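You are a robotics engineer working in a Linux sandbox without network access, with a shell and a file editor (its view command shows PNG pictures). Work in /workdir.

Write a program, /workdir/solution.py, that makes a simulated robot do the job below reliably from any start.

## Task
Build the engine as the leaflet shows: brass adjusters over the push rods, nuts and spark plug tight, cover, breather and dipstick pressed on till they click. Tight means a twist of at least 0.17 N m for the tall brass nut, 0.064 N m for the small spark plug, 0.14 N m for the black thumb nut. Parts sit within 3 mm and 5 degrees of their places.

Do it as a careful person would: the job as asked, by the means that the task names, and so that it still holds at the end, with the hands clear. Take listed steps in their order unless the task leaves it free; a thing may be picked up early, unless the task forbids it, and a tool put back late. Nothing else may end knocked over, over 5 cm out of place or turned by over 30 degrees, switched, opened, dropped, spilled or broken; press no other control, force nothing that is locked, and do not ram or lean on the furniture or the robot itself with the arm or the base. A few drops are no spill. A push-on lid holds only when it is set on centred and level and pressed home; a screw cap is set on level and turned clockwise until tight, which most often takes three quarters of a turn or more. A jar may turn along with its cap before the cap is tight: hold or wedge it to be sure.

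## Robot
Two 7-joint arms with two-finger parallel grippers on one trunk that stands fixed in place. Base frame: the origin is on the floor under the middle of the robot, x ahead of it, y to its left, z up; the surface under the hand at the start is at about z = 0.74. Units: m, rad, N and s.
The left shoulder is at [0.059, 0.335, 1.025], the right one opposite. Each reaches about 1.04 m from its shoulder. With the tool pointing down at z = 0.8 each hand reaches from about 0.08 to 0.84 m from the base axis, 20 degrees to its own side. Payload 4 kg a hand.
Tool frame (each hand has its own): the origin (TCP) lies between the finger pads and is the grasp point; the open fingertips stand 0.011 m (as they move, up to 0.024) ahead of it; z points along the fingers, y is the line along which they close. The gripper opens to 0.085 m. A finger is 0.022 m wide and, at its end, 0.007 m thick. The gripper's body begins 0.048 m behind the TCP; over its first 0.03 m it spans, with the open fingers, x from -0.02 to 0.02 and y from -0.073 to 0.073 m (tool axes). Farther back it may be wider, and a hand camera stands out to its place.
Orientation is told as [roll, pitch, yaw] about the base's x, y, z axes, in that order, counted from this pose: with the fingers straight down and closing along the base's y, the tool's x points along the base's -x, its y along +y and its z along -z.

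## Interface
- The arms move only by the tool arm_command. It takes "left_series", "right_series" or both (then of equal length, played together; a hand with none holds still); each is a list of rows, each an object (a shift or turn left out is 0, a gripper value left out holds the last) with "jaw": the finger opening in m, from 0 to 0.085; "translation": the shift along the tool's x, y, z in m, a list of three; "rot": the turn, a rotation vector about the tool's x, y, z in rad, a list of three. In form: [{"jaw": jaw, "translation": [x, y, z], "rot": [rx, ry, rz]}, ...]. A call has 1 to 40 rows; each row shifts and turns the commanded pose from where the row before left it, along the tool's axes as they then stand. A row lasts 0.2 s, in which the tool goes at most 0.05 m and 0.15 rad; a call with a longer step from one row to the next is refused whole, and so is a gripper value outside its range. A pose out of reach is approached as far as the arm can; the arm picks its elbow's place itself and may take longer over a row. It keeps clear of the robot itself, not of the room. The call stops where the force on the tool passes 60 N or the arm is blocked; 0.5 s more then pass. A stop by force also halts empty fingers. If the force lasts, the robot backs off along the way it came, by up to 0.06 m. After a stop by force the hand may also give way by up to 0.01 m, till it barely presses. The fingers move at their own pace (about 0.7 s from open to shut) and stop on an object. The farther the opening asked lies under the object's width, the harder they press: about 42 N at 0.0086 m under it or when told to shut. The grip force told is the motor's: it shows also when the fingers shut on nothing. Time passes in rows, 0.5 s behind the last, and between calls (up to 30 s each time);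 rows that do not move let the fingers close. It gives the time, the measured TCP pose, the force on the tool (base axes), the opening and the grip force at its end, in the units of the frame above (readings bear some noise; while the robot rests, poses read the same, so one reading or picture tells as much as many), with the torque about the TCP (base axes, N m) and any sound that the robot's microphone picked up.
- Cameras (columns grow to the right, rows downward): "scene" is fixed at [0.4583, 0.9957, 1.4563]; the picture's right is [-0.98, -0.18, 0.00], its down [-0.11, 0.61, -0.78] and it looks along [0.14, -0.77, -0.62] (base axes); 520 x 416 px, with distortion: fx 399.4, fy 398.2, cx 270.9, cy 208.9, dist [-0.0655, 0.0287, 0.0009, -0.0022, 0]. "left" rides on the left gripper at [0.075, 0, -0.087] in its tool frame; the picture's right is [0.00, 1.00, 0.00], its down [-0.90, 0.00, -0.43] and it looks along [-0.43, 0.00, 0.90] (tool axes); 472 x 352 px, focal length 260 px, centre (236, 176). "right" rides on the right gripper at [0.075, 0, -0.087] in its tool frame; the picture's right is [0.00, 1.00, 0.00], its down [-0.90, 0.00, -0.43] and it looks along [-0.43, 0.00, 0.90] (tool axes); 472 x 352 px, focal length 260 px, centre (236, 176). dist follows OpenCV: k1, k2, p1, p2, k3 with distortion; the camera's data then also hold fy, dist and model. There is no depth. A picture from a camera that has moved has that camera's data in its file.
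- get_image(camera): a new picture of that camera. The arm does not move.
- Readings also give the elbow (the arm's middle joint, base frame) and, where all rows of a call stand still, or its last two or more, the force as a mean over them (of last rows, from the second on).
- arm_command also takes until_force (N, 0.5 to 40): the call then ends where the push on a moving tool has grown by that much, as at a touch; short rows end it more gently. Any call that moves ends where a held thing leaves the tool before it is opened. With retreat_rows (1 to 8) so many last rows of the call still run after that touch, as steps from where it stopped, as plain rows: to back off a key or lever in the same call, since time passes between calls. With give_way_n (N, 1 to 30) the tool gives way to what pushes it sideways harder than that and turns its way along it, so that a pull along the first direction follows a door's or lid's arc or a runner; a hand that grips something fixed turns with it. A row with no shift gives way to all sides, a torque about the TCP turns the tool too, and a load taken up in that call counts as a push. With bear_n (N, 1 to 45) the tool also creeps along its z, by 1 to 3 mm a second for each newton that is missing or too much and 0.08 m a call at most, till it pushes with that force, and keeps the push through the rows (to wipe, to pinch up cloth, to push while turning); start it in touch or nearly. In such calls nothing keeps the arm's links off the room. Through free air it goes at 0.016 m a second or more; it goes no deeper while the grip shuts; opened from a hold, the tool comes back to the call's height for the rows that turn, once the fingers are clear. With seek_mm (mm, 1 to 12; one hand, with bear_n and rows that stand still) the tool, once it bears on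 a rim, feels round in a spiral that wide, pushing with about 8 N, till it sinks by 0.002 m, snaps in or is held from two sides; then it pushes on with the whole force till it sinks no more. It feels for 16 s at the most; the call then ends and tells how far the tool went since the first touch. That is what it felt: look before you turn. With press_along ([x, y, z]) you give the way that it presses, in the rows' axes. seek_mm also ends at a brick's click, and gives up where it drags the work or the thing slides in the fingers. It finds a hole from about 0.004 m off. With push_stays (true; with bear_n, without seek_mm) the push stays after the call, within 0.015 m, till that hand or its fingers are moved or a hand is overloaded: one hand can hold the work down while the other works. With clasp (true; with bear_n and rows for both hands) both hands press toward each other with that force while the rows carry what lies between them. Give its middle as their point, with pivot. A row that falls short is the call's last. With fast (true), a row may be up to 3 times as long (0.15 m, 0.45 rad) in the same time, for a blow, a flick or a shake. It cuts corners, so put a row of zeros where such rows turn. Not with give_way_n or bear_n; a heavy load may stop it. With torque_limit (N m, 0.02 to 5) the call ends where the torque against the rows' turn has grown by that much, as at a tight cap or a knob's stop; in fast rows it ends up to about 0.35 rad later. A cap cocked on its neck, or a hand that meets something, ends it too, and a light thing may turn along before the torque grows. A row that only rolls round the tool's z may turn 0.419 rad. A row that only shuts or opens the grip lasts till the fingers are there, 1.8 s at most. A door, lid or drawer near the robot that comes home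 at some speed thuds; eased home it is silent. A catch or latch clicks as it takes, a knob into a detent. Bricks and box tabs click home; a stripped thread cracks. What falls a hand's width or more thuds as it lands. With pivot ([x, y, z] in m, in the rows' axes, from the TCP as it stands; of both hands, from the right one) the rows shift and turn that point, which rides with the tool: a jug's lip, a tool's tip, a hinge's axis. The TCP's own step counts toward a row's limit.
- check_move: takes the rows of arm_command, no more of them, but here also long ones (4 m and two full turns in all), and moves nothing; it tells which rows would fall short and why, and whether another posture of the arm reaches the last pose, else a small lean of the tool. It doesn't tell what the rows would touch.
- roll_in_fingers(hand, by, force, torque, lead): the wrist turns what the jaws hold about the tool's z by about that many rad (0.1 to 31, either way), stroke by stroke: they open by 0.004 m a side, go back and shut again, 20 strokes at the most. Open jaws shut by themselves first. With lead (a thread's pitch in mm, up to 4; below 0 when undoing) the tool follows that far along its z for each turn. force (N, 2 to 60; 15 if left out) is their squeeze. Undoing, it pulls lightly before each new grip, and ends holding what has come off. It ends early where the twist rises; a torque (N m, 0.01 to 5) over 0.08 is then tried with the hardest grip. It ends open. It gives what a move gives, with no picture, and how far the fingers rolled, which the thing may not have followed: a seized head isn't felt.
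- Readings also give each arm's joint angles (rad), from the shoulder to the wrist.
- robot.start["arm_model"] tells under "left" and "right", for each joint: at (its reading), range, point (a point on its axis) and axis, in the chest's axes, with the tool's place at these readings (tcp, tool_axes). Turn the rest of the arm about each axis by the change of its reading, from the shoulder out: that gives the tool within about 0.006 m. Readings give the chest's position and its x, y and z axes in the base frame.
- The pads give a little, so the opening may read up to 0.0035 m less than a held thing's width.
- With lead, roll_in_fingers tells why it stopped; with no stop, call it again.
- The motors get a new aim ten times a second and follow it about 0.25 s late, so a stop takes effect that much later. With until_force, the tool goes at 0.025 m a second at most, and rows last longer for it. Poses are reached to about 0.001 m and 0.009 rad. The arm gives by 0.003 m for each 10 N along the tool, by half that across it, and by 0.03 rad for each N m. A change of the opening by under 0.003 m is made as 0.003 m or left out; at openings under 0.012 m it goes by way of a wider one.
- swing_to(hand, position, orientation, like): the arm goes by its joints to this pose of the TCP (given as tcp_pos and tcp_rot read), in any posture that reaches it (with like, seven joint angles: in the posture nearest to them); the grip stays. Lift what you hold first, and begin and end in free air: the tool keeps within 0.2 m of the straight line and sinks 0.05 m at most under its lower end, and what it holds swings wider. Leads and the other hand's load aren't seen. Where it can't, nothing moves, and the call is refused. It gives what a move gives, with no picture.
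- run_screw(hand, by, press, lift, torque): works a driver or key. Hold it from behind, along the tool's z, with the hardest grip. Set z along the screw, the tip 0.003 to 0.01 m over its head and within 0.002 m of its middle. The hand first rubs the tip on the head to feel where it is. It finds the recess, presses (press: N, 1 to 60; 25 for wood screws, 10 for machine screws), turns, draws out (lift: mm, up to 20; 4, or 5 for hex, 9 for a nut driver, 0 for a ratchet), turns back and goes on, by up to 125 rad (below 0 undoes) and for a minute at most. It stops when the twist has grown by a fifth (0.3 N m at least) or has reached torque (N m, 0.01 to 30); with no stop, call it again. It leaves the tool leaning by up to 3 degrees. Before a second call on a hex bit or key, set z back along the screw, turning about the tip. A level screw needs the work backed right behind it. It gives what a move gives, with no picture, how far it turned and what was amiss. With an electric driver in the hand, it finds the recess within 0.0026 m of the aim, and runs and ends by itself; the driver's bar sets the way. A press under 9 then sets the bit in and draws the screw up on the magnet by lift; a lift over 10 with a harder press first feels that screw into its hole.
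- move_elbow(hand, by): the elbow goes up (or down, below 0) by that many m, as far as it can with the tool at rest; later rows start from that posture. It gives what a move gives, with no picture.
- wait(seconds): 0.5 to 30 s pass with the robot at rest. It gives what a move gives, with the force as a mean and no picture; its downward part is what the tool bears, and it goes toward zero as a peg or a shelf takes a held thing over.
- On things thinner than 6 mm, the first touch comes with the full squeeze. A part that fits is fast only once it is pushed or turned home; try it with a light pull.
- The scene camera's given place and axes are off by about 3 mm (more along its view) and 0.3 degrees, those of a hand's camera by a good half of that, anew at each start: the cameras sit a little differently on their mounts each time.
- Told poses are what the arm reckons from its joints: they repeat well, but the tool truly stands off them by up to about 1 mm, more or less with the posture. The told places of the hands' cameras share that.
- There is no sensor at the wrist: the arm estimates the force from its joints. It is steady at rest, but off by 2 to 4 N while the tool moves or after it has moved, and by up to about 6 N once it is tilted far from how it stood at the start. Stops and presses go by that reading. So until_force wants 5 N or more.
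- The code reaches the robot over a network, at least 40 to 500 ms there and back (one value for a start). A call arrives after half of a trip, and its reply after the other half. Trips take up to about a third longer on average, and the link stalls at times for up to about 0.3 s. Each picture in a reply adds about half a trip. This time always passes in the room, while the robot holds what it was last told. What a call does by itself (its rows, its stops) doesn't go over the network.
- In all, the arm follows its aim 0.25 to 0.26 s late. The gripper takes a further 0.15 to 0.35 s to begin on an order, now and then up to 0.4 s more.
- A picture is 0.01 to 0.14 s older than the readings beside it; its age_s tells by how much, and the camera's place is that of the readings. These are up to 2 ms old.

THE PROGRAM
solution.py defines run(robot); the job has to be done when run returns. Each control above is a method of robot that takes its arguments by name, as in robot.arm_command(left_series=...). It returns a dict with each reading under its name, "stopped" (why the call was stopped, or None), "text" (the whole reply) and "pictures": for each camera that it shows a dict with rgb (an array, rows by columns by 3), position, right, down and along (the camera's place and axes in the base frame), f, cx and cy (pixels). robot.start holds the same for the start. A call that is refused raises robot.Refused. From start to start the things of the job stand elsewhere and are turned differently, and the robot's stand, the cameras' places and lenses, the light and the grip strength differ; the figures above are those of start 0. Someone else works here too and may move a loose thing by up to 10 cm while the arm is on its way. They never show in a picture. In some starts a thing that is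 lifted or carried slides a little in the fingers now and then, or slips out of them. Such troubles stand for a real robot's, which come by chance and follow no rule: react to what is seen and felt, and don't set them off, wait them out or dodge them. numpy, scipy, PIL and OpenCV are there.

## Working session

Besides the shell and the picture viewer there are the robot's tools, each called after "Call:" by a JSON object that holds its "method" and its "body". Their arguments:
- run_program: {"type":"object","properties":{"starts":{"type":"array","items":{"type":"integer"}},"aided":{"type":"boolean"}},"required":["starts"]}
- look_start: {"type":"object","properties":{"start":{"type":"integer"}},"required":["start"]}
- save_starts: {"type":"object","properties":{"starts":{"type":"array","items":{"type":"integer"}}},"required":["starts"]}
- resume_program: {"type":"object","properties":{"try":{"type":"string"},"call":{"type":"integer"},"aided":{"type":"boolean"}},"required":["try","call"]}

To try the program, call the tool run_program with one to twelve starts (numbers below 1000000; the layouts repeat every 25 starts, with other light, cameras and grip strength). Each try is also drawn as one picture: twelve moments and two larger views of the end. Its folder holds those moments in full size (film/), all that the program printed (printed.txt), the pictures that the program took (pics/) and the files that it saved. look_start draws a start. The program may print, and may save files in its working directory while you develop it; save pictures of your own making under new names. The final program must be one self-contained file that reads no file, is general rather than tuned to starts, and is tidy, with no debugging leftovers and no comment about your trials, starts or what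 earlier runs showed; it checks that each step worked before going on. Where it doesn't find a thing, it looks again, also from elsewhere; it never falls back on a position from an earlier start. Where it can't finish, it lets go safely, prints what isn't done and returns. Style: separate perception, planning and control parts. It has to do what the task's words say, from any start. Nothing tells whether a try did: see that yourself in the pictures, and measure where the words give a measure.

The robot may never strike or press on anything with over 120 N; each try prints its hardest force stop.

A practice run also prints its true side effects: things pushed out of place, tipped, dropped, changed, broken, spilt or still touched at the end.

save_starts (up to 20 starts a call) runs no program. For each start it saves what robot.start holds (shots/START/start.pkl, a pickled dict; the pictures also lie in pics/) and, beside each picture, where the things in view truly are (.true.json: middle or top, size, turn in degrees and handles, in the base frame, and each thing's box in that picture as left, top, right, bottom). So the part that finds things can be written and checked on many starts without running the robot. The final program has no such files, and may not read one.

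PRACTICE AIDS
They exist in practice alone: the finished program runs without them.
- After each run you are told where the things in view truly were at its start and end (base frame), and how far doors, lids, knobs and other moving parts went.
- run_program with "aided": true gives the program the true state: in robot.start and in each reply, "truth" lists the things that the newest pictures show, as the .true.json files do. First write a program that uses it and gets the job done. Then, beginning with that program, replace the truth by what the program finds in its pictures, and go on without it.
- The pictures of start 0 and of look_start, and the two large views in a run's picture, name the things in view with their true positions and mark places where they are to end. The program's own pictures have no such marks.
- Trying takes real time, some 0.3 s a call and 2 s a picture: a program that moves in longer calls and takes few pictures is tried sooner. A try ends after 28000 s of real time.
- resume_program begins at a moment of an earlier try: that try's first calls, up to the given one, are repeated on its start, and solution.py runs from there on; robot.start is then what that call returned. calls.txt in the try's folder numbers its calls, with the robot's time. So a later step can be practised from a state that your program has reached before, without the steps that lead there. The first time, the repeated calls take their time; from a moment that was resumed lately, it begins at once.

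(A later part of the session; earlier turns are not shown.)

```bash
cd /workdir && cat src/80_job.py
```

```text
# =============================================================================
# The job: looking, fetching, fitting and fastening, step by step.
# =============================================================================

class Fitter:
    """Builds the engine with both hands, one at a time."""

    SURVEY = {"right": ((0.44, -0.15), (0.44, -0.42), (0.72, -0.42), (0.72, -0.15)),
              "left": ((0.44, 0.3), (0.44, 0.52), (0.7, 0.52), (0.72, 0.3), (0.72, 0.08), (0.44, 0.08))}
    OUTLOOKS = ((180, 0), (90, 25), (270, 25))  # the tool's yaw and the slant of the view, in degrees
    CLOSE, NEARBY, OVERVIEW = 0.19, 0.3, 0.4  # distances to look from
    ROUNDS = 14  # at most, for one step

    def __init__(self, robot):
        self.sounds = []
        self.hands = [Hand(robot, side, self.sounds) for side in ("right", "left")]
        self.bench = Bench()
        self.router = Router(self.bench, self.hands)
        self.to_do = list(STEPS)
        self.outlooks = itertools.cycle(self.OUTLOOKS)
        self.hand, self.leg = self.hands[0], None  # the hand that moved last, and the last carry
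        self.delivered = None  # the step whose part was last let go in its place
        self.sought = Counter()  # what was still missing after the last survey
        self.screwed = Counter()  # how far each step's part has been turned

    def build(self):
        for hand in self.hands:
            with suppress(Trouble):
                hand.swing_home()
        self.get_acquainted()
        while self.to_do:
            self.fit(self.to_do[0])
            self.to_do.pop(0)

    def fit(self, step):
        """Carries out one step. Each round begins with a look at how the last one left things."""
        site = None
        for _ in range(self.ROUNDS):
            try:
                self.put_back()
                if self.delivered is step and self.is_in_place(step, site, step.shows) or (
                        not self.look_for(step.part, site) and self.is_in_place(step, site, step.shows - 0.07)):
                    return self.fasten(step)
                site = self.carry(step)
            except Trouble as trouble:
                print(f"{step.part.name}: {trouble}")
                site = site if trouble.site is None else trouble.site
        raise Trouble(f"the {step.part.name} could not be fitted")

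    def withdraw(self):
        """Puts down what is still held and takes both hands clear."""
        for action in (self.put_back, self.let_go, *(partial(self.park, hand) for hand in self.hands)):
            try:
                action()
            except Trouble as trouble:
                print(f"While withdrawing: {trouble}")

    # --- Getting about ---

    def obstacles(self):
        """The known things. A part that is unaccounted for may be standing over its seat."""
        things = self.bench.things()
        for step in self.to_do[:1] if self.leg and not self.leg.hand.load else ():
            if self.bench.missing()[step.part]:
                things.append(Thing(step.part, raised(self.bench.seat(step), step.travel + step.way_in)))
        return things

    def travel(self, hand, goal, jaw=None):
        """Takes the hand over the things to the goal, once the other is out of the way."""
        for other in self.hands:
            if other is not hand:
                self.park(other)
        self.hand = hand
        self._fly(hand, goal, jaw)

    def park(self, hand):
        if gap(hand.aim, hand.kinematics.parking)[0] > 0.05:
            self._fly(hand, hand.kinematics.parking, None)

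    def _fly(self, hand, goal, jaw):
        heights = HeightMap(self.obstacles(), TRAVEL_MARGIN, TRAVEL_FLOOR)
        points = [whole_gripper(opening)[::2] for opening in (hand.opening, jaw) if opening is not None]
        if hand.load:
            points.append(apply(hand.load.pose, some_of(hand.load.shape.skin, 600)))
        points = np.vstack(points)
        clearance = heights.clearance(hand.aim, points)[0]
        if clearance < 0:
            hand.rise(TRAVEL_MARGIN - clearance)
        for bring_into_posture in (hand.lift_elbow, hand.swing_home):
            bring_into_posture()
            way = next(filter(hand.can_follow, ways_over(hand, goal, heights, points)), None)
            if way:
                return hand.follow(way, jaw)
        hand.failures.append(goal)
        raise Trouble(f"the {hand.side} arm finds no way there")

    # --- Looking ---

    def go_and_see(self, hands, target, distance, yaw, slant, of=None):
        """Brings one of the hands to where its camera shows the target, which may be part of a thing."""
        screens = self.bench.things(without=of)
        hand, tool = viewpoint(hands, self.obstacles(), screens, target, distance, yaw, slant)
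        self.travel(hand, tool, FULLY_OPEN)
        return hand

    def survey(self):
        """Pictures of the whole bench, each time from another side. The first calibrate the cameras."""
        (yaw, slant), pictures = next(self.outlooks), []
        for hand in self.hands:
            shots, tools = [], []
            for x, y in self.SURVEY[hand.side]:
                with suppress(Trouble):
                    self.go_and_see([hand], np.array([x, y, TABLE]), self.OVERVIEW, yaw * DEG, slant * DEG)
                    shots.append(hand.shot())
                    tools.append(hand.pose)
            if shots and not hand.camera.calibrated:
                hand.camera.calibrate(shots, tools)
            pictures += [hand.camera.picture(shot, FULLY_OPEN) for shot in shots]
        return pictures

    def get_acquainted(self):
        """Finds the things, and the engine's exact place. Where that is not borne out, it begins anew."""
        bench, located = self.bench, False
        for _ in self.OUTLOOKS:
            if bench.missing():
                pictures = self.survey()
                bench.search(pictures, thorough=True)
                engine = bench.the(CRANKCASE)
                if engine and not located:
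                    located = bench.locate_engine(self.look_round(engine, apply(engine.pose, 0.1 * UP), 0.24))
                if not located:
                    bench.fixed, bench.loose = [], []
                bench.remember(pictures)
        if not located:
            raise Trouble("the crankcase is not to be seen")
        self.sought = bench.missing()

    def look_round(self, thing, target, distance):
        """Pictures of this point of the thing from three sides, as far as the arms get there."""
        pictures = []
        for yaw in (90, 180, 270):
            with suppress(Trouble):
                pictures.append(self.go_and_see(self.hands, target, distance, yaw * DEG, 30 * DEG, of=thing).picture())
        return pictures

    def look_for(self, part, site):
        """Looks for what has gone missing: round the site, and then all over the mat. The fixtures bear
        likenesses of many things, so the search is thorough only once that has failed. True if it turned up."""
        pictures = []
        self.bench.mirages.clear()
        for yaw, slant in self.OUTLOOKS if site is not None else ():
            if self.bench.missing() - self.sought:
                spot = np.array([*site[:2], TABLE])
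                pictures.append(self.go_and_see(self.hands, spot, self.NEARBY, yaw * DEG, slant * DEG).picture())
                self.take_stock(pictures, Area(spot, (0.15, 0.15)))
        if self.bench.missing() - self.sought or not self.loose(part):
            self.take_stock(self.survey() + pictures, Bench.MAT, thorough=part in self.sought)
        lost, self.sought = self.bench.missing() - self.sought, self.bench.missing()
        return not lost

    def take_stock(self, pictures, area, thorough=False):
        """Forgets what the pictures no longer show, searches them for what is missing, and has a
        close look at what turns up."""
        bench = self.bench
        for thing in dict.fromkeys(thing for picture in pictures for thing in bench.in_view(picture)):
            best = View(pictures, bench.things(without=thing)).best_for(thing.shape, thing.pose).pictures
            if not bench.review(thing, best):
                bench.forget(thing)
        for _ in range(3):
            if all([bench.reconsider(thing, self.look_round(thing, thing.middle, self.CLOSE + thing.shape.radius / 2))
                    for thing in bench.search(pictures, area, thorough)]):
                break

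    def loose(self, part):
        return [thing for thing in self.bench.loose if thing.shape is part]

    def study(self, leg):
        """Takes close pictures of the leg's thing until it is clear how it lies, and corrects by them
        that thing and its neighbours."""
        thing, yaw, pictures = leg.thing, heading(leg.take.place @ leg.hold.tool), []
        distance = self.CLOSE + thing.shape.radius / 2
        least = Bench.SURE if thing.shape is PUSH_ROD else Bench.DOUBTFUL  # any bright edge resembles a rod
        for turned, slant in ((0, 15), (90, 35), (-90, 35)):
            self.go_and_see([leg.hand], thing.middle, distance, yaw + turned * DEG, slant * DEG, of=thing)
            pictures.append(leg.hand.picture())
            sighting = self.bench.review(thing, pictures, 10 * MM, either_way=True, least=least)
            self.confirm(thing, sighting)
            if sighting.lead > 0.08:
                break
        for other in self.bench.in_view(pictures[0]):
            if other is not thing and other.distance(thing.middle) < thing.shape.radius + 0.05:
                self.bench.review(other, pictures[:1])
        return pictures

    def confirm(self, thing, is_there):
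        if not is_there:
            self.bench.forget(thing)
            raise Trouble(f"the {thing.shape.name} is not where it was", thing.middle)

    # --- Carrying ---

    def carry(self, step):
        """Makes one carry toward the step's seat. Gives the place where the thing was left."""
        goal = raised(self.bench.seat(step), step.travel + step.drop)
        rough = self.choose(step.part, goal)
        thing, close_ups = rough.thing, self.study(rough)
        leg = thing.shape is step.part and self.router.leg(thing, goal) or self.router.leg_aside(thing)
        if not leg:
            raise Trouble(f"there is no room to grip the {thing.shape.name}")
        self.pick_up(leg, close_ups)
        if leg.final:
            self.insert(leg, step)
        else:
            self.set_down(leg, leg.leave)
        return leg.leave.place[:3, 3]

    def choose(self, part, goal):
        """The best leg for any part of this kind, or else one that takes it or a neighbour into the open."""
        legs = list(filter(None, (self.router.leg(thing, goal) for thing in self.loose(part))))
        if legs:
            return min(legs, key=lambda leg: leg.cost)
        for thing in self.loose(part):
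            for other in (thing, *self.router.obstacles(thing)):
                leg = self.router.leg_aside(other)
                if leg:
                    return leg
        doubted = self.loose(part)
        for thing in doubted:
            self.bench.forget(thing)
        raise Trouble(f"no {part.name} is in sight and within reach", doubted[0].middle if doubted else goal[:3, 3])

    def pick_up(self, leg, close_ups):
        hand, thing, planned = leg.hand, leg.thing, leg.thing.pose
        self.travel(hand, raised(leg.hold.entry(leg.take.place @ leg.hold.tool), APPROACH), leg.take.opening)
        picture = hand.picture()
        if thing in self.bench.in_view(picture, share=0.6):
            is_there = self.bench.review(thing, [picture], 3 * MM, least=Bench.FAINT)
            self.confirm(thing, is_there and gap(planned, thing.pose)[0] < 5 * MM)
            self.bench.refine(thing, [picture, *close_ups])
        leg.take.place = thing.pose @ inverse(planned) @ leg.take.place
        tool = leg.take.place @ leg.hold.tool
        hand.move(raised(leg.hold.entry(tool), APPROACH - 0.01))
        self.bench.forget(thing)
        self.leg, self.delivered = leg, None
        try:
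            hand.grasp(thing.shape, leg.hold, tool)
        except Trouble:
            hand.failures.append(tool)
            hand.release(leg.hold, leg.take.opening)
            raise

    def set_down(self, leg, grip):
        hand, thing = leg.hand, leg.thing
        thing.pose, tool = grip.resting, grip.place @ inverse(hand.load.pose)
        depth = RACKED[thing.shape][1] if self.bench.is_racked(thing) else 0
        self.travel(hand, raised(tool, depth + 0.04))
        if depth:
            hand.ease_in(raised(tool, depth), depth, push=3 * MM)
        else:
            hand.lower(raised(tool, -3 * MM), step=2 * MM)
        self.bench.loose.append(thing)
        hand.release(leg.hold, grip.opening)

    def put_back(self):
        """Puts down what is still in the fingers."""
        if self.leg and self.leg.hand.load:
            self.set_down(self.leg, self.router.refuge(self.leg))

    def let_go(self):
        """Lowers what is still in the fingers until it touches, and leaves it there."""
        if self.hand.load:
            self.hand.lower(at_height(self.hand.aim, TABLE), step=4 * MM)
            self.hand.release(self.leg.hold, self.leg.take.opening)

    # --- Fitting ---

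    def insert(self, leg, step):
        hand, part = leg.hand, step.part
        room = Room(self.bench.things())
        goal = raised(leg.leave.place, -step.drop)
        hover = raised(goal, max(step.way_in, -room.tight.clearance(goal, part.skin)[0]) + 12 * MM)
        self.travel(hand, hover @ inverse(hand.load.pose))
        for _ in range(3):
            picture = self.check_load(leg)
            distance, angle = gap(hand.pose @ hand.load.pose, hover)
            if distance < 3 * MM and angle < 3 * DEG:
                break
            hand.move(hover @ inverse(hand.load.pose))
        drop = np.clip(MM - room.headroom(goal @ inverse(hand.load.pose), leg.hold.width), 0, step.drop)
        held = Thing(part, picture.gripper.pose @ hand.load.pose)
        tool = self.bench.drift(step.host, picture, [held]) @ goal @ inverse(hand.load.pose)
        self.sounds.clear()
        self.screwed[step] = 0
        mouth = raised(tool, step.way_in)
        if step.shallow:
            mouth = hand.gauge(mouth)
        if not hand.ease_in(mouth, step.way_in - drop, push=0 if drop else 3 * MM):
            hand.failures.append(tool)
            raise Trouble(f"the {part.name} finds no way in")
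        self.delivered = step
        hand.release(leg.hold, leg.leave.opening)

    def check_load(self, leg):
        """Takes a picture and learns from it how the load now sits in the fingers."""
        hand = leg.hand
        picture = hand.picture()
        sighting = sight_load(picture, hand.load)
        if sighting.edges < 0.15 or abs(hand.opening - leg.hold.width) > 2.5 * MM:
            hand.failures.append(leg.take.place @ leg.hold.tool)
            raise Trouble(f"the {hand.load.shape.name} does not sit in the fingers as it should")
        hand.load.pose = sighting.pose
        return picture

    def is_in_place(self, step, site, least):
        """Whether a part that was let go at the site shows, with at least this score, on its seat or
        on its thread or catch. The hand looks from where it is, and at need from elsewhere."""
        part, seat, pictures = step.part, self.bench.seat(step), []
        if site is None or not self.bench.missing()[part] or math.dist(site[:2], seat[:2, 3]) > part.radius + 0.02:
            return False
        places = [raised(seat, height) for height in {0, step.travel / 2, step.travel}]
        top = apply(seat, UP * part.hull[:, 2].max())
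        for turned in (0, 120, 120, 120):
            if turned:
                self.go_and_see(self.hands, top, self.CLOSE, heading(self.hand.aim) + turned * DEG, 25 * DEG)
            picture = self.hand.picture()
            if picture.shows(top[None]).all():
                picture.stand_at(inverse(self.bench.drift(step.host, picture, [Thing(part, seat)])) @ picture.camera)
                pictures.append(picture)
                sighting = self.bench.sight_at(part, places, pictures)
                distance, angle = min(gap(sighting.pose, place) for place in places)
                if sighting.score > least and sighting.colours > 0.6 and distance < 4 * MM and angle < 5 * DEG:
                    return True
        return False

    # --- Fastening ---

    def fasten(self, step):
        seat = self.bench.seat(step)
        if step.torque:
            self.screw_on(step, seat)
        elif step.travel:
            self.press_on(step, seat)
        self.bench.fixed.append(Thing(step.part, seat))

    def come_over(self, hand, tool, opening, thing, host):
        """Brings the hand over its pose at the thing, and gives that pose as a picture corrects it."""
        self.travel(hand, raised(tool, SHORT_APPROACH), opening)
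        tool = pose(apply(self.bench.drift(host, hand.picture(), [thing]), tool[:3, 3]), tool[:3, :3])
        hand.move(raised(tool, SHORT_APPROACH - 5 * MM))
        return tool

    def screw_on(self, step, seat):
        def travel_left():
            return max(step.travel - self.screwed[step] * THREAD_PITCH / (2 * math.pi), 0)
        thing = Thing(step.part, raised(seat, travel_left()))
        hand, tool, opening = screwing_grip(thing, seat, Room(self.bench.things()), self.hands)
        hand.lower(self.come_over(hand, tool, opening, thing, step.host), step=2.5 * MM)
        turned, tight = hand.screw(step.torque)
        self.screwed[step] += turned
        hand.rise(SHORT_APPROACH)
        if not tight or travel_left() > 2 * MM:
            raise Trouble(f"the {step.part.name} did not go tight on its seat", seat[:3, 3])

    def press_on(self, step, seat):
        if not self.hand.heard_click():
            thing = Thing(step.part, raised(seat, step.travel))
            hand, tool = pressing_pose(thing, Room(self.bench.things()), self.hands)
            hand.lower(raised(self.come_over(hand, tool, 0.0, thing, step.host), -6 * MM))
            hand.press()
        if not self.hand.heard_click():
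            raise Trouble(f"the {step.part.name} did not click", seat[:3, 3])


def run(robot):
    fitter = Fitter(robot)
    try:
        fitter.build()
    except Trouble as trouble:
        print(f"Stopped: {trouble}. Not done: {', '.join(step.part.name for step in fitter.to_do)}.")
    fitter.withdraw()
```

```bash
cd /workdir && cat src/30_parts.py; cat dev/t_fallen.py
```

```text
# --- The kit. A part's frame has its origin under the middle of its bore or axis, and lies
# --- parallel to the engine's once the part is fitted: z up, the push rods toward -x.

TABLE = 0.74
STUDS = [(x, y) for x in (30, -30) for y in (40, -40)]
VALVE_LINES = (10.5, -10.5)
ROCKER_STUD, PLUG_HOLE, OIL_TUBE, NIPPLE = (-22, 0), (30, 0), (-32, -108), (30, -108)


ROUND = 24  # the symmetry of a round part
UPRIGHT, LYING, UPSIDE_DOWN = np.eye(4), turn(y=-math.pi / 2), turn(x=math.pi)
ON_ANY_SIDE = (UPRIGHT, LYING, turn(y=math.pi / 2), turn(x=math.pi / 2), turn(x=-math.pi / 2), UPSIDE_DOWN)


class Part(Shape):
    """A named shape. symmetry counts the turns about z that leave it as it was; a reversible one
    is the same end for end. attitudes are the ways that it can lie, the usual one first.
    Lying, it may also tip by some angle onto its foot."""

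    def __init__(self, name, *solids, spacing=1.2, symmetry=1, reversible=False, attitudes=(UPRIGHT,), tips=0.0):
        super().__init__(*solids, spacing=spacing)
        self.name, self.symmetry, self.reversible = name, symmetry, reversible
        self.rests = [self._resting(attitude) for attitude in attitudes]
        self.lying = [self._resting(turn(y=angle) @ LYING) for angle in (0, tips)] if tips else []
        ends = (UPRIGHT, shift(z=2 * self.middle[2]) @ UPSIDE_DOWN)[:1 + reversible]
        self.symmetries = np.array([end @ turn(z=2 * math.pi * k / symmetry) for end in ends for k in range(symmetry)])

    def _resting(self, attitude):
        return shift(*-apply(attitude, self.middle)[:2], -apply(attitude, self.hull)[:, 2].min()) @ attitude

    def rests_from(self, place):
        """How it may be set down, coming from this pose: as usual, or at least about as upright."""
        return self.rests[:1] + [rest for rest in self.rests[1:] if rest[2, 2] > place[2, 2] - 0.3]

    def can_turn(self, place):
        """Whether a turn about the vertical makes a difference to it at this pose."""
        return self.symmetry != ROUND or abs(place[2, 2]) < 0.9

    def look_alikes(self, place):
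        """The poses in which it looks much the same as at this one: turned about the vertical, or tipped."""
        leans, angles = [place], np.arange(4 // self.symmetry) * math.pi / 2
        if self.symmetry == ROUND:
            angles = (0, math.pi) if self.can_turn(place) and not self.reversible else (0,)
        if self.lying and self.can_turn(place):
            leans = [place @ inverse(nearest_attitude(self.lying, place)) @ rest for rest in self.lying]
        return [spun(lean, angle, apply(lean, self.middle)) for lean in leans for angle in angles]

    def seen_from_above(self, rest):
        """Coloured points on it and their colours, and points just outside its outline."""
        points, colours = self.visible_patches(rest, 10 * UP, most=40)
        edges = apply(rest, self.visible_edges(10 * rest[2, :3])[0])
        outline = cv2.convexHull(edges[:, :2].astype(np.float32))[:, 0]
        halo, tangents = along_outline(outline, 0.04)
        heights = edges[np.linalg.norm(edges[:, :2] - halo[:, None], axis=2).argmin(1), 2]
        halo = lifted(halo, heights) + np.cross(lifted(tangents), UP) * min(4 * MM + 0.1 * self.radius, 0.015)
        return points, colours, halo


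def nearest_attitude(rests, place):
    """The one of the rests in which the same side is up as at this pose."""
    return max(rests, key=lambda rest: rest[2, :3] @ place[2, :3])


def flange(zs, **looks):
    return Solid((-60, 46), (-52, 52), zs, 8, **looks)


def cut_outs(z, **looks):
    """The bore, the push rods' window and the holes for the studs."""
    return [hole(41.3, z, **looks), Solid((-51.3, -34.7), (-18.2, 18.2), (z, z), 3, edges="t", **looks),
            *[hole(6.5, z, x, y, **looks) for x, y in STUDS]]


def plate(name, height, colour, *marks, **traits):
    return Part(name, flange((0, height), colour=colour, edges="t"), *cut_outs(height), *marks, spacing=2.5, **traits)


def walls(xs, ys, zs, thickness):
    spans = [((x, x + thickness), ys) for x in (xs[0], xs[1] - thickness)]
    spans += [(xs, (y, y + thickness)) for y in (ys[0], ys[1] - thickness)]
    return [Solid(*span, zs, colour="metal", edges="") for span in spans]


CRANKCASE = Part(
    "crankcase",
    Solid((-79, 70), (-143, 124), (0, 6), colour="red", edges="tb"),
    Solid((-78, -68), (-62, 62), (5, 6.2), edges=""), Solid((-60, -54), (-107, -93), (14, 30), edges=""),
    Solid((-68, 58), (-62, 62), (6, 70), 14, edges=""),
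    Solid((-54, 54), (-128, -50), (6, 46), 12, edges=""),
    flange((70, 80), colour="metal", edges="t"),
    rod(40.5, (80, 117), edges="ts"),
    rod(73.5, (-101.7, -77.7), 0, 46.7, colour="black", frame=ALONG_Y),
    rod(20, (-110, -62), 0, 46.7, edges="", frame=ALONG_Y),
    rod(19.8, (46, 94.7), *OIL_TUBE, edges="ts"), hole(10.7, 94.7, *OIL_TUBE),
    rod(18, (46, 68), *NIPPLE, edges="ts"), rod(9.6, (68, 80), *NIPPLE, edges=""),
    *[hole(10.7, 80, -43, y) for y in VALVE_LINES],
    *[rod(11, (6, 12), x, y, edges="") for x in (-69, 60) for y in (-133, 114)],
    *[rod(5.5, (80, 177), x, y, edges="ts") for x, y in STUDS], spacing=3)
SOCKETS = [(105, 20, 12.3, 14), (63, 20, 12.3, 14), (21, 18, 10.5, 17),  # y, outside, inside, top
           (-21, 14.5, 6.5, 33), (-63, 14.5, 6.5, 33), (-105, 20, 11.5, 51)]
RACK = Part(
    "rack", Solid((-20.2, 20.2), (-124, 124), (0, 3.5), colour="slate", edges="t"),
    *[rod(outside, (3.5, top), 0, y, edges="ts" if top > 20 else "") for y, outside, _, top in SOCKETS],
    *[hole(inside, top, 0, y) for y, _, inside, top in SOCKETS], spacing=2.5)
GASKET_REST = Part(
    "gasket rest", Solid((-24, 24), (-126, 126), (0, 2), colour="wood", edges="t"),
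    *[Solid((-45, 45), (y - 4, y + 4), (2, 12), colour="wood", edges="t") for y in (-97, -39, 39, 97)],
    spacing=4, symmetry=2)
LEAFLET = Part(
    "leaflet", Solid((0, 304), (-213, 213), (-2, 0), colour="white", edges="t", frame=turn(y=-60 * DEG)),
    Solid((5, 200), (-215, 215), (0, 8), edges=""), spacing=8)

FOLLOWER = Part(
    "cam follower",
    rod(11.6, (0, 10), colour="metal", edges=""), rod(11.6, (10, 27), colour="metal", edges="s"),
    rod(11, (27, 28), colour="metal", edges="t"),
    spacing=1, symmetry=ROUND, reversible=True, attitudes=(UPRIGHT, LYING))
BASE_GASKET = plate("base gasket", 1.5, "yellow")
HEAD_GASKET = plate("head gasket", 1.5, "copper")
BARREL = plate("barrel", 56, "black", hole(44.5, 56), hole(44.5, 0, frame=UPSIDE_DOWN), *cut_outs(0, frame=UPSIDE_DOWN),
               reversible=True, attitudes=ON_ANY_SIDE[:4])
HEAD = Part(
    "cylinder head", flange((0, 26), colour="metal", edges="t"), *[hole(6.5, 26, x, y) for x, y in STUDS],
    hole(9.5, 26, *PLUG_HOLE), hole(19, 26, *PLUG_HOLE), rod(5.5, (26, 69), *ROCKER_STUD, edges="ts"),
    *walls((-58, 14), (-24, 24), (26, 34), 4), *walls((-54.6, 10.6), (-20.5, 20.5), (26, 41.5), 2.7),
    Solid((-54.6, 10.6), (-20.5, 20.5), (41.5, 41.5), 3, edges="t"),
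    Solid((-51.9, 7.9), (-17.8, 17.8), (41.5, 41.5), 1, edges="t"),
    *[hole(6, 26, -43, y) for y in VALVE_LINES], *[rod(15, (26, 41), 0, y, edges="t") for y in VALVE_LINES],
    spacing=2.5)
NUT = Part(
    "brass nut", rod(14.7, (0, 16.9), colour="yellow"), rod(22, (16.9, 30), colour="yellow"), hole(5.7, 30),
    symmetry=ROUND, attitudes=(LYING, UPRIGHT, UPSIDE_DOWN), tips=14 * DEG)
SPARK_PLUG = Part(
    "spark plug", rod(10, (0, 10), edges="bs"), rod(17, (10, 21), colour="metal", edges="ts"),
    rod(12.2, (21, 40), colour="white", edges="s"), rod(11.8, (40, 55), colour="metal", edges="s"),
    rod(9.5, (55, 57), edges="t"), rod(5.8, (57, 66), colour="metal", edges="ts"),
    symmetry=ROUND, attitudes=(turn(y=-3 * DEG) @ LYING,))
PUSH_ROD = Part(
    "push rod", rod(5.7, (1.5, 90.5), colour="metal", edges="s"), rod(3.8, (0, 92), colour="metal", edges="tb"),
    symmetry=ROUND, reversible=True, attitudes=(LYING,))
ROCKER = Part(
    "rocker", Solid((-8.1, 8.1), (-6.6, 6.6), (0, 32.3), 1.5, "metal"),
    hole(5.9, 32.3), hole(5.9, 0, frame=UPSIDE_DOWN),
    *[solid for y in VALVE_LINES for solid in (
        Solid((-24.5, 24), (y - 3.7, y + 3.7), (20.3, 24), colour="black", edges="b"),
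        *[Solid(xs, (y - 3.7, y + 3.7), zs, colour="black", edges="t", frame=shift(z=32 * MM) @ turn(y=slope))
          for xs, zs, slope in (((-25.3, -2), (-5, 0), -0.25), ((2, 25.3), (-4, 0), 0.32))],
        rod(7.8, (26.5, 30.4), -20.5, y, colour="yellow", edges="t"))],
    *[hole(7.7, 14.5, 0, 26, frame=turn(z=angle) @ ALONG_Y) for angle in (0, math.pi)],
    attitudes=(UPRIGHT, UPSIDE_DOWN, *[turn(y=angle * DEG) for angle in (50, -49)],
               *[turn(x=angle * DEG) for angle in (69, -69, 90, -90)]))
THUMB_NUT = Part(
    "thumb nut", rod(14, (0, 3.5), colour="black", edges="b"), rod(21.7, (3.5, 14), colour="black"),
    hole(5.8, 14), symmetry=ROUND, attitudes=(UPRIGHT, LYING, UPSIDE_DOWN))
COVER = Part(
    "rocker cover", Solid((-35.6, 35.6), (-23.7, 23.7), (0, 43), 4, "red"),
    *[Solid((-27, 27), (y - 1.5, y + 1.5), (43, 45), edges="t") for y in (-12, -4, 4, 12)],
    spacing=2.5, symmetry=2, attitudes=ON_ANY_SIDE)
DIPSTICK = Part(
    "dipstick", rod(4.5, (0, 35.5), colour="metal", edges="s"), rod(11, (35.5, 44.5), colour="black", edges="s"),
    rod(19.3, (44.5, 62.5), colour="yellow", edges="bs"), rod(17, (62.5, 64), colour="yellow", edges="t"),
    symmetry=ROUND, attitudes=(LYING,))
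BREATHER = Part(
    "breather", rod(17.4, (0, 10), colour="black", edges="bs"), rod(28.7, (10, 13), edges=""),
    rod(27.9, (13, 26), colour="blue", edges="bs"), rod(28.7, (26, 29.2), colour="metal", edges="t"),
    symmetry=ROUND, attitudes=(UPRIGHT, LYING, UPSIDE_DOWN))

# Where parts stand in the rack, and how deep.
RACKED = {SPARK_PLUG: ([shift(0, 21 * MM, 7 * MM)], 10 * MM),
          PUSH_ROD: ([shift(0, y * MM, 5 * MM) for y in (-21, -63)], 28 * MM)}
GASKETS, GASKET_LEVEL = (BASE_GASKET, HEAD_GASKET), 12 * MM
"""plans for parts dropped at random places"""
exec(open('/workdir/dev/t_route.py').read().split("for s in map")[0])
rng=np.random.default_rng(int(sys.argv[2]))
want=sys.argv[1].split(',')
for s in range(100,112):
    r=R(); r.start=survey(s)[0]; f=Fitter(r); B=f.bench; out=[]
    for n,P in pickle.load(open(f'/tmp/bench{s}.pkl','rb')): (B.fixed if PARTS[n] in B.FIXTURES else B.loose).append(Thing(PARTS[n],P))
    B.remember([]); seen_=set()
    for step in STEPS:
        part=step.part; goal=raised(B.seat(step),step.travel); th=f.loose(part)[0]
        if any(w in part.name for w in want) and part not in seen_:
            seen_.add(part); keep={t:t.pose for t in B.loose}; home=th.middle
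            while True:
                xy=home+rng.uniform(0,1)*(goal[:3,3]-home)+rng.normal(0,.04,3); k=rng.integers(len(part.rests)); P=shift(*xy[:2],TABLE)@turn(z=rng.uniform(0,6.3))@part.rests[k]
                if min(o.distance(apply(P,part.skin)).min() for o in B.things(th))>0: break
            th.pose=P; others=[t for t in f.loose(part) if t is not th]; [B.loose.remove(t) for t in others]; txt='%s r%d:'%(part.name.split()[-1][:4],k)
            for k in range(6):
                try: leg=f.choose(part,raised(goal,step.drop))
                except Trouble as e: txt+='NONE(gap %.0f)'%(min(o.distance(apply(P,part.skin)).min() for o in B.fixed)*1e3); B.loose.append(th); break
                txt+='%s%s(%s w%.0f c%.0f)'%('' if leg.thing is th else '!'+leg.thing.shape.name,leg.hand.side[0],desc(leg.take.place@leg.hold.tool),leg.hold.width*1e3,leg.cost)
                if leg.final: break
                leg.thing.pose=leg.leave.resting
            else: txt+='LOOP'
            B.loose+=others
            for t,P in keep.items(): t.pose=P
            out.append(txt)
        B.loose.remove(th); B.fixed.append(Thing(part,B.seat(step)))
    print(s,' | '.join(out),flush=True)
```

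```bash
cd /workdir && cat dev/t_route.py; ls /tmp/bench*.pkl; grep -n "" runs/050_start135/log.txt | sed -n '1,400p' | cut -c1-190 | grep -n -i "rocker" | head -80
```

```text
exec(open('/workdir/dev/t_plan.py').read().split("if __name__")[0])
PARTS={p.name:p for p in Bench.SEARCH_ORDER}
def desc(T): return '%d/%d'%(heading(T)/DEG,np.degrees(np.arctan2(-T[2,0],-T[2,2]))*-1)
for s in map(int,sys.argv[1:]):
    r=R(); r.start=survey(s)[0]; f=Fitter(r); B=f.bench; t0=time.time(); out=[]
    for n,P in pickle.load(open(f'/tmp/bench{s}.pkl','rb')): (B.fixed if PARTS[n] in B.FIXTURES else B.loose).append(Thing(PARTS[n],P))
    B.remember([])
    for step in STEPS:
        goal=raised(B.seat(step),step.travel); txt=step.part.name.split()[-1][:4]+':'
        for k in range(4):
            try: leg=f.choose(step.part,raised(goal,step.drop))
            except Trouble as e: txt+='NONE'; B.loose.remove(f.loose(step.part)[0]); break
            txt+='%s%s(%s>%s c%.1f p%d,%d)'%('' if leg.thing.shape is step.part else '!'+leg.thing.shape.name,leg.hand.side[0],desc(leg.take.place@leg.hold.tool),desc(leg.leave.place@leg.hold.tool),leg.cost,round((leg.take.opening-leg.hold.width)*1e3),round((leg.leave.opening-leg.hold.width)*1e3))
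            if leg.final: B.loose.remove(leg.thing); break
            leg.thing.pose=leg.leave.resting
        th=Thing(step.part,goal); room=Room(B.things()); B.fixed.append(th)
        try:
            if step.torque: h,T,o=screwing_grip(th,B.seat(step),room,f.hands); txt+=' s%s%s z%.0f'%(h.side[0],desc(T),(T[2,3]-fingertip(o-.01)-goal[2,3])*1e3)
            elif step.travel: h,T=pressing_pose(th,room,f.hands); txt+=' p%s%s'%(h.side[0],desc(T))
        except Trouble as e: txt+=' FAIL '+str(e)
        th.pose=B.seat(step); out.append(txt)
    print(s,'%.0fs'%(time.time()-t0),' '.join(out),flush=True)
/tmp/bench100.pkl
/tmp/bench101.pkl
/tmp/bench102.pkl
/tmp/bench103.pkl
/tmp/bench104.pkl
/tmp/bench105.pkl
/tmp/bench106.pkl
/tmp/bench107.pkl
/tmp/bench108.pkl
/tmp/bench109.pkl
/tmp/bench110.pkl
/tmp/bench111.pkl
294:294: 544  1141 fit ===== 13 rocker
295:295: 544  1141   choose -> rocker right [772.1 -240.9 774.7]-175/30 > [406.7 -4.2 774.7]-30/30 aside c10.1 w49 p14,14
296:296: 547  1147   review -> rocker lead 0.14 moved [-0.5  0.1  0. ] 0deg score 0.72 T[0.5 0.7 0.2] tilt 0/0
297:297: 547  1147   pick_up rocker right [771.6 -240.8 774.7]-175/30 > [406.7 -4.2 774.7]-30/30 aside c10.0 w49 p14,14
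298:298: 550  1151    review -> rocker lead 1.00 moved [-0.2 -0.3  0. ] 0deg score 0.75 T[0.2 0.4 0.2] tilt 0/0
299:299: 550  1151    refine -> rocker by [0.1 0.2 0. ] T[0.4 0.5 0.2] tilt 0/0
303:303: 557  1165     TROUBLE in _fly Trouble the rocker slipped out
305:305: 563  1181   take_stock [503.9 -68.4 740. ] h0 ['rocker']
306:306: 563  1181    search -> rocker [485.1 22.9 740.0] tilt 0 T[ 2.3 -3.9 -4.8] tilt 166/0
308:308: 575  1227    reconsider -> True rocker [478.9 26.8 776.1] moved [-2.4  3.9  4.3] score 0.67 T[-0.2 -0.1 -0.5] tilt 166/167
309:309: 575  1227   choose -> rocker left [480.0 26.0 771.1]180/15 > [379.3 -20.6 767.1]151/2 aside c0.4 w48 p14,14
310:310: 580  1267   review -> rocker lead 0.11 moved [0.1 0.1 0. ] 0deg score 0.63 T[-0.   0.1 -0.5] tilt 166/167
311:311: 580  1267   pick_up rocker left [480.1 26.2 771.1]180/15 > [379.7 -20.9 767.1]-179/2 aside c0.3 w48 p14,14
312:312: 583  1271    review -> rocker lead 1.00 moved [-0.1 -0.   0. ] 0deg score 0.68 T[-0.1  0.1 -0.5] tilt 166/167
313:313: 583  1271    refine -> rocker by [0.1 0.  0. ] T[-0.1  0.1 -0.5] tilt 166/167
316:316: 594  1294   choose -> rocker right [380.0 -20.0 769.4]-150/0 > [460.0 -100.0 769.4]-150/0 aside c0.3 w30 p14,14
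317:317: 599  1308   review -> rocker lead 0.03 moved [-1.  -1.5  0. ] 29deg score 0.70 T[ 0.  -0.5  0.1] tilt 180/180
318:318: 602  1313   review -> rocker lead 0.02 moved [-0.2  0.   0. ] 0deg score 0.68 T[-0.2 -0.5  0.1] tilt 180/180
319:319: 605  1320   review -> rocker lead 0.04 moved [ 0.2 -0.   0. ] 0deg score 0.69 T[ 0.  -0.5  0.1] tilt 180/180
320:320: 605  1320   pick_up rocker left [379.0 -21.6 767.1]150/0 > [480.0 -100.0 767.1]149/0 aside c0.3 w48 p14,14
321:321: 610  1335    review -> rocker lead 1.00 moved [0.2 0.1 0. ] 0deg score 0.71 T[ 0.2 -0.5  0.1] tilt 180/180
322:322: 610  1335    refine -> rocker by [-0.1 -0.   0. ] T[ 0.1 -0.5  0.1] tilt 180/180
325:325: 621  1360   choose -> rocker right [480.0 -100.0 767.1]-150/0 > [400.0 0.0 767.1]-150/0 aside c0.3 w48 p14,14
326:326: 626  1374   review -> rocker lead 0.01 moved [-1.5  0.4  0. ] 31deg score 0.73 T[0.5 0.4 0.1] tilt 180/180
327:327: 629  1379   review -> rocker lead 0.00 moved [-0.2  0.   0. ] 0deg score 0.71 T[0.3 0.5 0.1] tilt 180/180
328:328: 632  1386   review -> rocker lead 0.01 moved [ 0.1 -0.1  0. ] 0deg score 0.70 T[0.4 0.4 0.1] tilt 180/180
329:329: 632  1386   pick_up rocker right [495.6 -109.8 763.0]-31/60 > [417.3 -10.0 763.0]-30/60 aside c4.5 w28 p14,14
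330:330: 635  1395    review -> rocker lead 1.00 moved [ 0.3 -0.1  0. ] 0deg score 0.71 T[0.6 0.3 0.1] tilt 180/180
331:331: 635  1395    refine -> rocker by [-0.2  0.1  0. ] T[0.4 0.4 0.1] tilt 180/180
335:335: 647  1421   choose -> rocker right [417.3 -10.0 763.0]-30/60 > [490.0 -117.3 763.0]-60/60 aside c4.0 w28 p14,14
336:336: 650  1425   review -> rocker lead 0.02 moved [-0.4  0.2  0. ] 180deg score 0.73 T[-0.4  0.2  0.1] tilt 180/180
337:337: 653  1428   review -> rocker lead 0.02 moved [ 0.3 -0.2  0. ] 180deg score 0.69 T[-0.1 -0.   0.1] tilt 180/180
338:338: 656  1435   review -> rocker lead 0.01 moved [-0.   0.1  0. ] 0deg score 0.66 T[-0.1  0.1  0.1] tilt 180/180
339:339: 656  1435   pick_up rocker right [417.2 -9.8 763.0]-30/60 > [490.0 -117.3 763.0]-60/60 aside c4.3 w28 p14,14
340:340: 659  1442    review -> rocker lead 1.00 moved [ 0.6 -0.1  0. ] 0deg score 0.70 T[ 0.5 -0.   0.1] tilt 180/180
341:341: 659  1442    refine -> rocker by [-0.5  0.1  0. ] T[-0.   0.1  0.1] tilt 180/180
344:344: 670  1465   choose -> rocker right [490.0 -117.3 763.0]-60/60 > [417.3 -10.0 763.0]-30/60 aside c4.0 w28 p14,14
345:345: 673  1469   review -> rocker lead 0.01 moved [-0.2  0.8  0. ] 180deg score 0.74 T[-0.2  0.8  0.1] tilt 180/180
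346:346: 676  1473   review -> rocker lead 0.03 moved [ 0.1 -0.6  0. ] 180deg score 0.70 T[-0.2  0.2  0.1] tilt 180/180
347:347: 679  1480   review -> rocker lead 0.01 moved [0.2 0.1 0. ] 0deg score 0.67 T[0.  0.3 0.1] tilt 180/180
348:348: 679  1480   pick_up rocker right [489.9 -117.1 763.0]-60/60 > [417.3 -10.0 763.0]-30/60 aside c4.4 w28 p14,14
349:349: 682  1487    review -> rocker lead 1.00 moved [ 0.6 -0.2  0. ] 0deg score 0.73 T[0.6 0.1 0.1] tilt 180/180
350:350: 682  1487    refine -> rocker by [-0.3  0.2  0. ] T[0.3 0.3 0.1] tilt 180/180
353:353: 693  1510   choose -> rocker right [417.3 -10.0 763.0]-30/60 > [490.0 -117.3 763.0]-60/60 aside c4.0 w28 p14,14
354:354: 696  1514   review -> rocker lead 0.01 moved [-0.6  0.5  0. ] 180deg score 0.73 T[-0.6  0.5  0.1] tilt 180/180
355:355: 699  1518   review -> rocker lead 0.01 moved [ 0.2 -0.3  0. ] 180deg score 0.69 T[-0.3  0.2  0.1] tilt 180/180
356:356: 702  1524   review -> rocker lead 0.03 moved [0.  0.1 0. ] 0deg score 0.66 T[-0.3  0.3  0.1] tilt 180/180
357:357: 702  1524   pick_up rocker right [417.0 -9.6 763.0]-30/60 > [490.0 -117.3 763.0]-60/60 aside c4.3 w28 p14,14
358:358: 705  1531    review -> rocker lead 1.00 moved [0.6 0.1 0. ] 0deg score 0.70 T[0.3 0.4 0.1] tilt 180/180
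359:359: 705  1531    refine -> rocker by [-0.4 -0.   0. ] T[-0.2  0.4  0.1] tilt 180/180
362:362: 716  1554   choose -> rocker right [490.0 -117.3 763.0]-60/60 > [417.3 -10.0 763.0]-30/60 aside c4.0 w28 p14,14
363:363: 719  1558   review -> rocker lead 0.01 moved [-0.2  1.2  0. ] 180deg score 0.74 T[-0.2  0.2  0.1] tilt 180/180
364:364: 722  1562   review -> rocker lead 0.01 moved [ 0.2 -0.7  0. ] 180deg score 0.71 T[-0.  -0.5  0.1] tilt 180/180
365:365: 725  1569   review -> rocker lead 0.02 moved [0.1 0.1 0. ] 0deg score 0.68 T[ 0.1 -0.4  0.1] tilt 180/180
366:366: 725  1569   pick_up rocker right [490.1 -116.7 763.0]-60/60 > [417.3 -10.0 763.0]-30/60 aside c4.3 w28 p14,14
367:367: 728  1576    review -> rocker lead 1.00 moved [ 0.4 -0.2  0. ] 0deg score 0.70 T[ 0.5 -0.5  0.1] tilt 180/180
368:368: 728  1576    refine -> rocker by [-0.3  0.1  0. ] T[ 0.2 -0.4  0.1] tilt 180/180
371:371: 739  1600   choose -> rocker right [417.3 -10.0 763.0]-30/60 > [490.0 -117.3 763.0]-60/60 aside c4.0 w28 p14,14
372:372: 742  1604   review -> rocker lead 0.02 moved [-0.8  1.1  0. ] 180deg score 0.73 T[-0.8  0.1  0.1] tilt 180/180
373:373: 745  1608   review -> rocker lead 0.01 moved [ 0.4 -0.4  0. ] 180deg score 0.70 T[-0.4 -0.3  0.1] tilt 180/180
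374:374: 748  1614   review -> rocker lead 0.03 moved [0.1 0.1 0. ] 0deg score 0.67 T[-0.3 -0.2  0.1] tilt 180/180
375:375: 748  1614   pick_up rocker right [417.1 -9.1 763.0]-30/60 > [490.0 -117.3 763.0]-60/60 aside c4.3 w28 p14,14
376:376: 751  1621    review -> rocker lead 1.00 moved [0.2 0.  0. ] 0deg score 0.70 T[-0.1 -0.1  0.1] tilt 180/180
377:377: 751  1621    refine -> rocker by [-0.2 -0.   0. ] T[-0.2 -0.2  0.1] tilt 180/180
380:380: 762  1644   choose -> rocker right [490.0 -117.3 763.0]-60/60 > [417.3 -10.0 763.0]-30/60 aside c4.0 w28 p14,14
381:381: 765  1648   review -> rocker lead 0.00 moved [-0.8  1.   0. ] 179deg score 0.73 T[0.2 0.  0.1] tilt 180/180
382:382: 768  1652   review -> rocker lead 0.01 moved [ 0.  -0.4  0. ] 180deg score 0.70 T[ 0.3 -0.3  0.1] tilt 180/180
383:383: 771  1659   review -> rocker lead 0.02 moved [-0.1  0.4  0. ] 180deg score 0.68 T[0.2 0.1 0.1] tilt 180/180
384:384: 771  1659   pick_up rocker right [489.2 -116.7 763.0]-61/60 > [417.7 -10.2 763.0]-30/60 aside c4.4 w28 p14,14
385:385: 774  1667    review -> rocker lead 1.00 moved [ 0.2 -0.1  0. ] 0deg score 0.68 T[0.3 0.  0.1] tilt 180/180
386:386: 774  1667    refine -> rocker by [-0.1  0.1  0. ] T[0.2 0.1 0.1] tilt 180/180
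389:389: 785  1690   choose -> rocker right [417.7 -10.2 763.0]-30/60 > [490.2 -117.7 763.0]-60/60 aside c4.0 w28 p14,14
390:390: 788  1694   review -> rocker lead 0.01 moved [-0.4 -0.2  0. ] 0deg score 0.71 T[-0.4 -0.2  0.1] tilt 180/180
391:391: 791  1698   review -> rocker lead 0.02 moved [ 0.3 -0.3  0. ] 180deg score 0.69 T[-0.1 -0.5  0.1] tilt 180/180
392:392: 794  1704   review -> rocker lead 0.02 moved [0.1 0.1 0. ] 0deg score 0.66 T[-0.  -0.4  0.1] tilt 180/180
393:393: 794  1704   pick_up rocker right [417.3 -10.3 763.0]-30/60 > [490.0 -117.3 763.0]-60/60 aside c4.3 w28 p14,14
394:394: 797  1711    review -> rocker lead 1.00 moved [0.4 0.  0. ] 0deg score 0.68 T[ 0.3 -0.3  0.1] tilt 180/180
395:395: 797  1711    refine -> rocker by [-0.3  0.   0. ] T[ 0.1 -0.3  0.1] tilt 180/180
398:398: 808  1735   choose -> rocker right [490.0 -117.3 763.0]-60/60 > [417.3 -10.0 763.0]-30/60 aside c4.0 w28 p14,14
399:399: 811  1739   review -> rocker lead 0.01 moved [-0.1  0.5  0. ] 180deg score 0.73 T[-0.1  0.5  0.1] tilt 180/180
```

```bash
cd /workdir && export OMP_NUM_THREADS=1 && cat dev/t_plan.py | head -40; cat dev/t_rock.py; cat src/25_gripper.py
```

```text
exec(open('/workdir/dev/crop.py').read()); exec(open('/workdir/dev/truthlib.py').read())
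import time
np.set_printoptions(suppress=True,linewidth=200,precision=2)
class R: Refused=KeyError
def seen(s):
    st,v,truth=survey(s); r=R(); r.start=st; f=Fitter(r); pics=[]
    for h in f.hands:
        vs=[o for o in v if o['side']==h.side]; h.camera.calibrate([o['pic'] for o in vs],[o['T'] for o in vs]); pics+=[h.camera.picture(o['pic'],.085) for o in vs]
    return f,pics,truth
def err(part,P,truth):
    tr=[Q for _,sh,Q in truth if sh is part]
    return min([(np.linalg.norm(apply(Q,part.middle)-apply(P,part.middle))*1e3,np.degrees(np.arccos(np.clip(Q[:3,2]@P[:3,2],-1,1)) if part.symmetry==ROUND else abs(wrap(yaw_of(Q)-yaw_of(P),2*np.pi/part.symmetry)))) for Q in tr]) if tr else None
if __name__=='__main__':
  for s in map(int,sys.argv[1:]):
    f,pics,truth=seen(s); t0=time.time(); f.bench.search(pics); out=[]
    for t in f.bench.things():
        e=err(t.shape,t.pose,truth); sc=View(pics,f.bench.things(t)).best_for(t.shape,t.pose).judge(t.shape,t.pose)
        if sc.score<.58 or e and (e[0]>3 or e[1]>8): out.append('%s %.2f/%.2f %s'%(t.shape.name,sc.edges,sc.colours,'%.0fmm %.0fdeg'%e if e else ''))
    print(s,'%.0fs'%(time.time()-t0),'missing',[p.name for p in f.bench.missing()],'|','; '.join(out),flush=True)
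    pickle.dump([(t.shape.name,t.pose) for t in f.bench.things()],open(f'/tmp/bench{s}.pkl','wb'))
import os
exec(open('/workdir/dev/show.py').read())
import time
def tilt(P): return math.degrees(math.acos(np.clip(P[2,2],-1,1)))
def cases(runs):
    for d in runs:
        S=shots(d); ns=sorted(S)
        for i,n in enumerate(ns):
            s=S[n]
            if not s.stack or s.stack[0]=='build' or s.stack==[]: pass
            t=[t for t in s.truth if 'rocker assembly' in t['name']]
            if t and t[0]['tilt']>5 and s.stack[:1]!=['look_round'] and i+3<len(ns) and all(S[k].stack[:1]==['look_round'] for k in ns[i+1:i+4]):
                yield d,n,s,[S[k] for k in ns[i+1:i+4]],t[0]
if __name__=='__main__':
  if 'EDIT' in os.environ: exec(os.environ['EDIT'])
  ims=[]
  for d,n,s,close,t in cases(sys.argv[1:]):
    b=s.bench(); t0=time.time(); found=[x for x in b.search([s.pic],Area(np.array(t['centre'])+[.02,.03,0],(.15,.15))) if x.shape is ROCKER]
    txt='%s %d true %d:'%(d[-3:],n,t['tilt'])
    def desc(th,pics): return ' t%.0f e%.1f s%.2f'%(tilt(th.pose),np.linalg.norm(th.middle-t['centre'])*1e3,View(pics,b.things(th)).judge(ROCKER,th.pose).score)
    if found:
        th=found[0]; txt+=desc(th,[s.pic]); pics=[c.pic for c in close]; ok=b.reconsider(th,pics); txt+=' | %s'%ok+desc(th,pics)
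        ims.append(zoom(close[0],ROCKER,th.pose,z=3,n=250))
    print(txt,'%.0fs'%(time.time()-t0),flush=True)
  tile(ims,5,'/tmp/s%s.png'%sys.argv[1][-3:])


# --- The gripper, in the tool's frame ---

ALONG_Y = turn(x=math.pi / 2)  # for solids that lie on their side: their z runs along -y
BOTH_FINGERS = (np.eye(4), turn(z=math.pi))
FULLY_OPEN = 0.085
CAMERA_MOUNT = shift(0.075, 0, -0.087) @ turn(y=-25.49 * DEG) @ turn(z=math.pi / 2)
OPEN_PADS = Shape(*[solid for finger in BOTH_FINGERS for solid in (
    Solid((-10.9, 10.9), (-35, 10.5), (42.7, 44.2), 2.5, frame=finger @ ALONG_Y),
    Solid((-10.9, 10.9), (-35, 10.5), (44.2, 49.5), 2.5, frame=finger @ ALONG_Y, edges="ts"),
    Solid((-14, 14), (-60, -24.5), (42, 72), frame=finger @ ALONG_Y, edges=""))], spacing=1.0)
HAND_BODY = [Solid((-20, 20), (-40, 40), (-80, -49)), Solid((-32, 32), (-40, 40), (-105, -75), 12),
             rod(80, (-180, -100)), rod(96, (-350, -180)), Solid((-57, -30), (-22, 22), (-127, -87)),
             Solid((35, 99), (-18, 18), (-121, -86)), Solid((35, 83), (-51, 51), (-179, -139))]


def fingertip(opening):
    """How far the fingertips stand ahead of the TCP; they advance on an arc as they close."""
    return math.sqrt(0.0575 ** 2 - (opening / 2 - 0.0056) ** 2) - 0.0335


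def link(start, end, half_width, finger):
    """A bar of the finger's linkage between two joints, given as (y, z) in mm."""
    run = np.subtract(end, start)
    frame = finger @ shift(0, *np.array(start) * MM) @ turn(x=-math.atan2(*run))
    return Solid((-half_width, half_width), (-6.5, 6.5), (-6, np.linalg.norm(run) + 6), frame=frame)


@lru_cache(maxsize=None)
def fingers(opening_mm):
    """Both fingers with their links at this opening."""
    inside, tip = opening_mm / 2, fingertip(opening_mm * MM) / MM
    bend = 0.8 * (1 - opening_mm / 85)
    inner, outer = (inside + 7.5, tip - 45), (inside + 25.5, tip - 51)
    knuckle = (30.6 + 31.7 * math.cos(bend - 0.12), -84 + 31.7 * math.sin(bend - 0.12))
    return Shape(*[solid for finger in BOTH_FINGERS for solid in (
        Solid((-11, 11), (inside, inside + 7), (tip - 38, tip), frame=finger),
        Solid((-8, 8), (inside + 7, inside + 13), (tip - 40, tip - 7), frame=finger),
        link((13, -78), inner, 20, finger), link(inner, outer, 14, finger),
        link(outer, knuckle, 14, finger), link((30.6, -84), knuckle, 12, finger))])
```

```bash
cd /workdir && sed -n '400,450p' runs/050_start135/log.txt | cut -c1-200; cat runs/050_start135/printed.txt | cut -c1-200 | head -30
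```

```text
 814  1743   review -> rocker lead 0.03 moved [ 0.3 -0.6  0. ] 180deg score 0.71 T[ 0.1 -0.1  0.1] tilt 180/180
 817  1750   review -> rocker lead 0.03 moved [0.1 0.1 0. ] 0deg score 0.69 T[ 0.2 -0.   0.1] tilt 180/180
 817  1750   pick_up rocker right [490.2 -117.3 763.0]-60/60 > [417.3 -10.0 763.0]-30/60 aside c4.3 w28 p14,14
 820  1757    review -> rocker lead 1.00 moved [0.2 0.1 0. ] 0deg score 0.69 T[0.4 0.  0.1] tilt 180/180
 820  1757    refine -> rocker by [-0.1 -0.   0. ] T[0.3 0.  0.1] tilt 180/180
 825  1768    grasp -> w 28.3 off [60.5 -0.2 -35.4](-0.1 0.2 -0.1)
 825  1768   set_down [399.8 0.1 772.3](46.6 173.9 0.0)
 831  1781   choose -> rocker right [417.3 -10.0 763.0]-30/60 > [490.0 -117.3 763.0]-60/60 aside c4.0 w28 p14,14
 834  1784   review -> rocker lead 0.00 moved [-0.9  0.6  0. ] 0deg score 0.71 T[0.1 0.6 0.1] tilt 180/180
 837  1788   review -> rocker lead 0.01 moved [ 0.1 -0.2  0. ] 0deg score 0.71 T[0.1 0.4 0.1] tilt 180/180
 840  1795   review -> rocker lead 0.03 moved [0.  0.1 0. ] 0deg score 0.68 T[0.2 0.4 0.1] tilt 180/180
 840  1795   pick_up rocker right [416.6 -9.4 763.0]-30/60 > [490.0 -117.3 763.0]-60/60 aside c4.3 w28 p14,14
 843  1802    review -> rocker lead 1.00 moved [ 0.3 -0.2  0. ] 0deg score 0.69 T[0.5 0.2 0.1] tilt 180/180
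 843  1802    refine -> rocker by [-0.2  0.2  0. ] T[0.2 0.4 0.1] tilt 180/180
 848  1812    grasp -> w 28.3 off [61.5 -0.3 -34.5](-0.0 -0.1 0.1)
 848  1812   set_down [479.9 -99.8 772.3](90.0 155.9 0.0)
 854  1825   choose -> rocker right [490.0 -117.3 763.0]-60/60 > [417.3 -10.0 763.0]-30/60 aside c4.0 w28 p14,14
 857  1828   review -> rocker lead 0.00 moved [0.2 0.8 0. ] 0deg score 0.72 T[ 0.2 -0.2  0.1] tilt 180/180
 860  1833   review -> rocker lead 0.03 moved [-0.  -0.1  0. ] 0deg score 0.71 T[ 0.1 -0.4  0.1] tilt 180/180
 863  1840   review -> rocker lead 0.02 moved [0.1 0.  0. ] 0deg score 0.69 T[ 0.3 -0.3  0.1] tilt 180/180
 863  1840   pick_up rocker right [490.1 -116.7 763.0]-60/60 > [417.3 -10.0 763.0]-30/60 aside c4.4 w28 p14,14
 866  1847    review -> rocker lead 1.00 moved [ 0.4 -0.2  0. ] 0deg score 0.71 T[ 0.7 -0.6  0.1] tilt 180/180
 866  1847    refine -> rocker by [-0.3  0.3  0. ] T[ 0.4 -0.3  0.1] tilt 180/180
 871  1857       ! arm_command ['stopped in row 5 (right hand): the held thing left the tool; the commanded pose is now the measured one']
 871  1857     TROUBLE in grasp Trouble the rocker slipped out
 873  1860  TROUBLE in fit Trouble the rocker could not be fitted
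 875  1866 END real 1728 cpu 283
barrel: the fingers did not close on the barrel as they should
brass nut: the brass nut slipped out
brass nut: the brass nut slipped out
brass nut: the brass nut slipped out
rocker: the rocker slipped out
rocker: the rocker slipped out
Stopped: the rocker could not be fitted. Not done: rocker, thumb nut, rocker cover, dipstick, breather.
```

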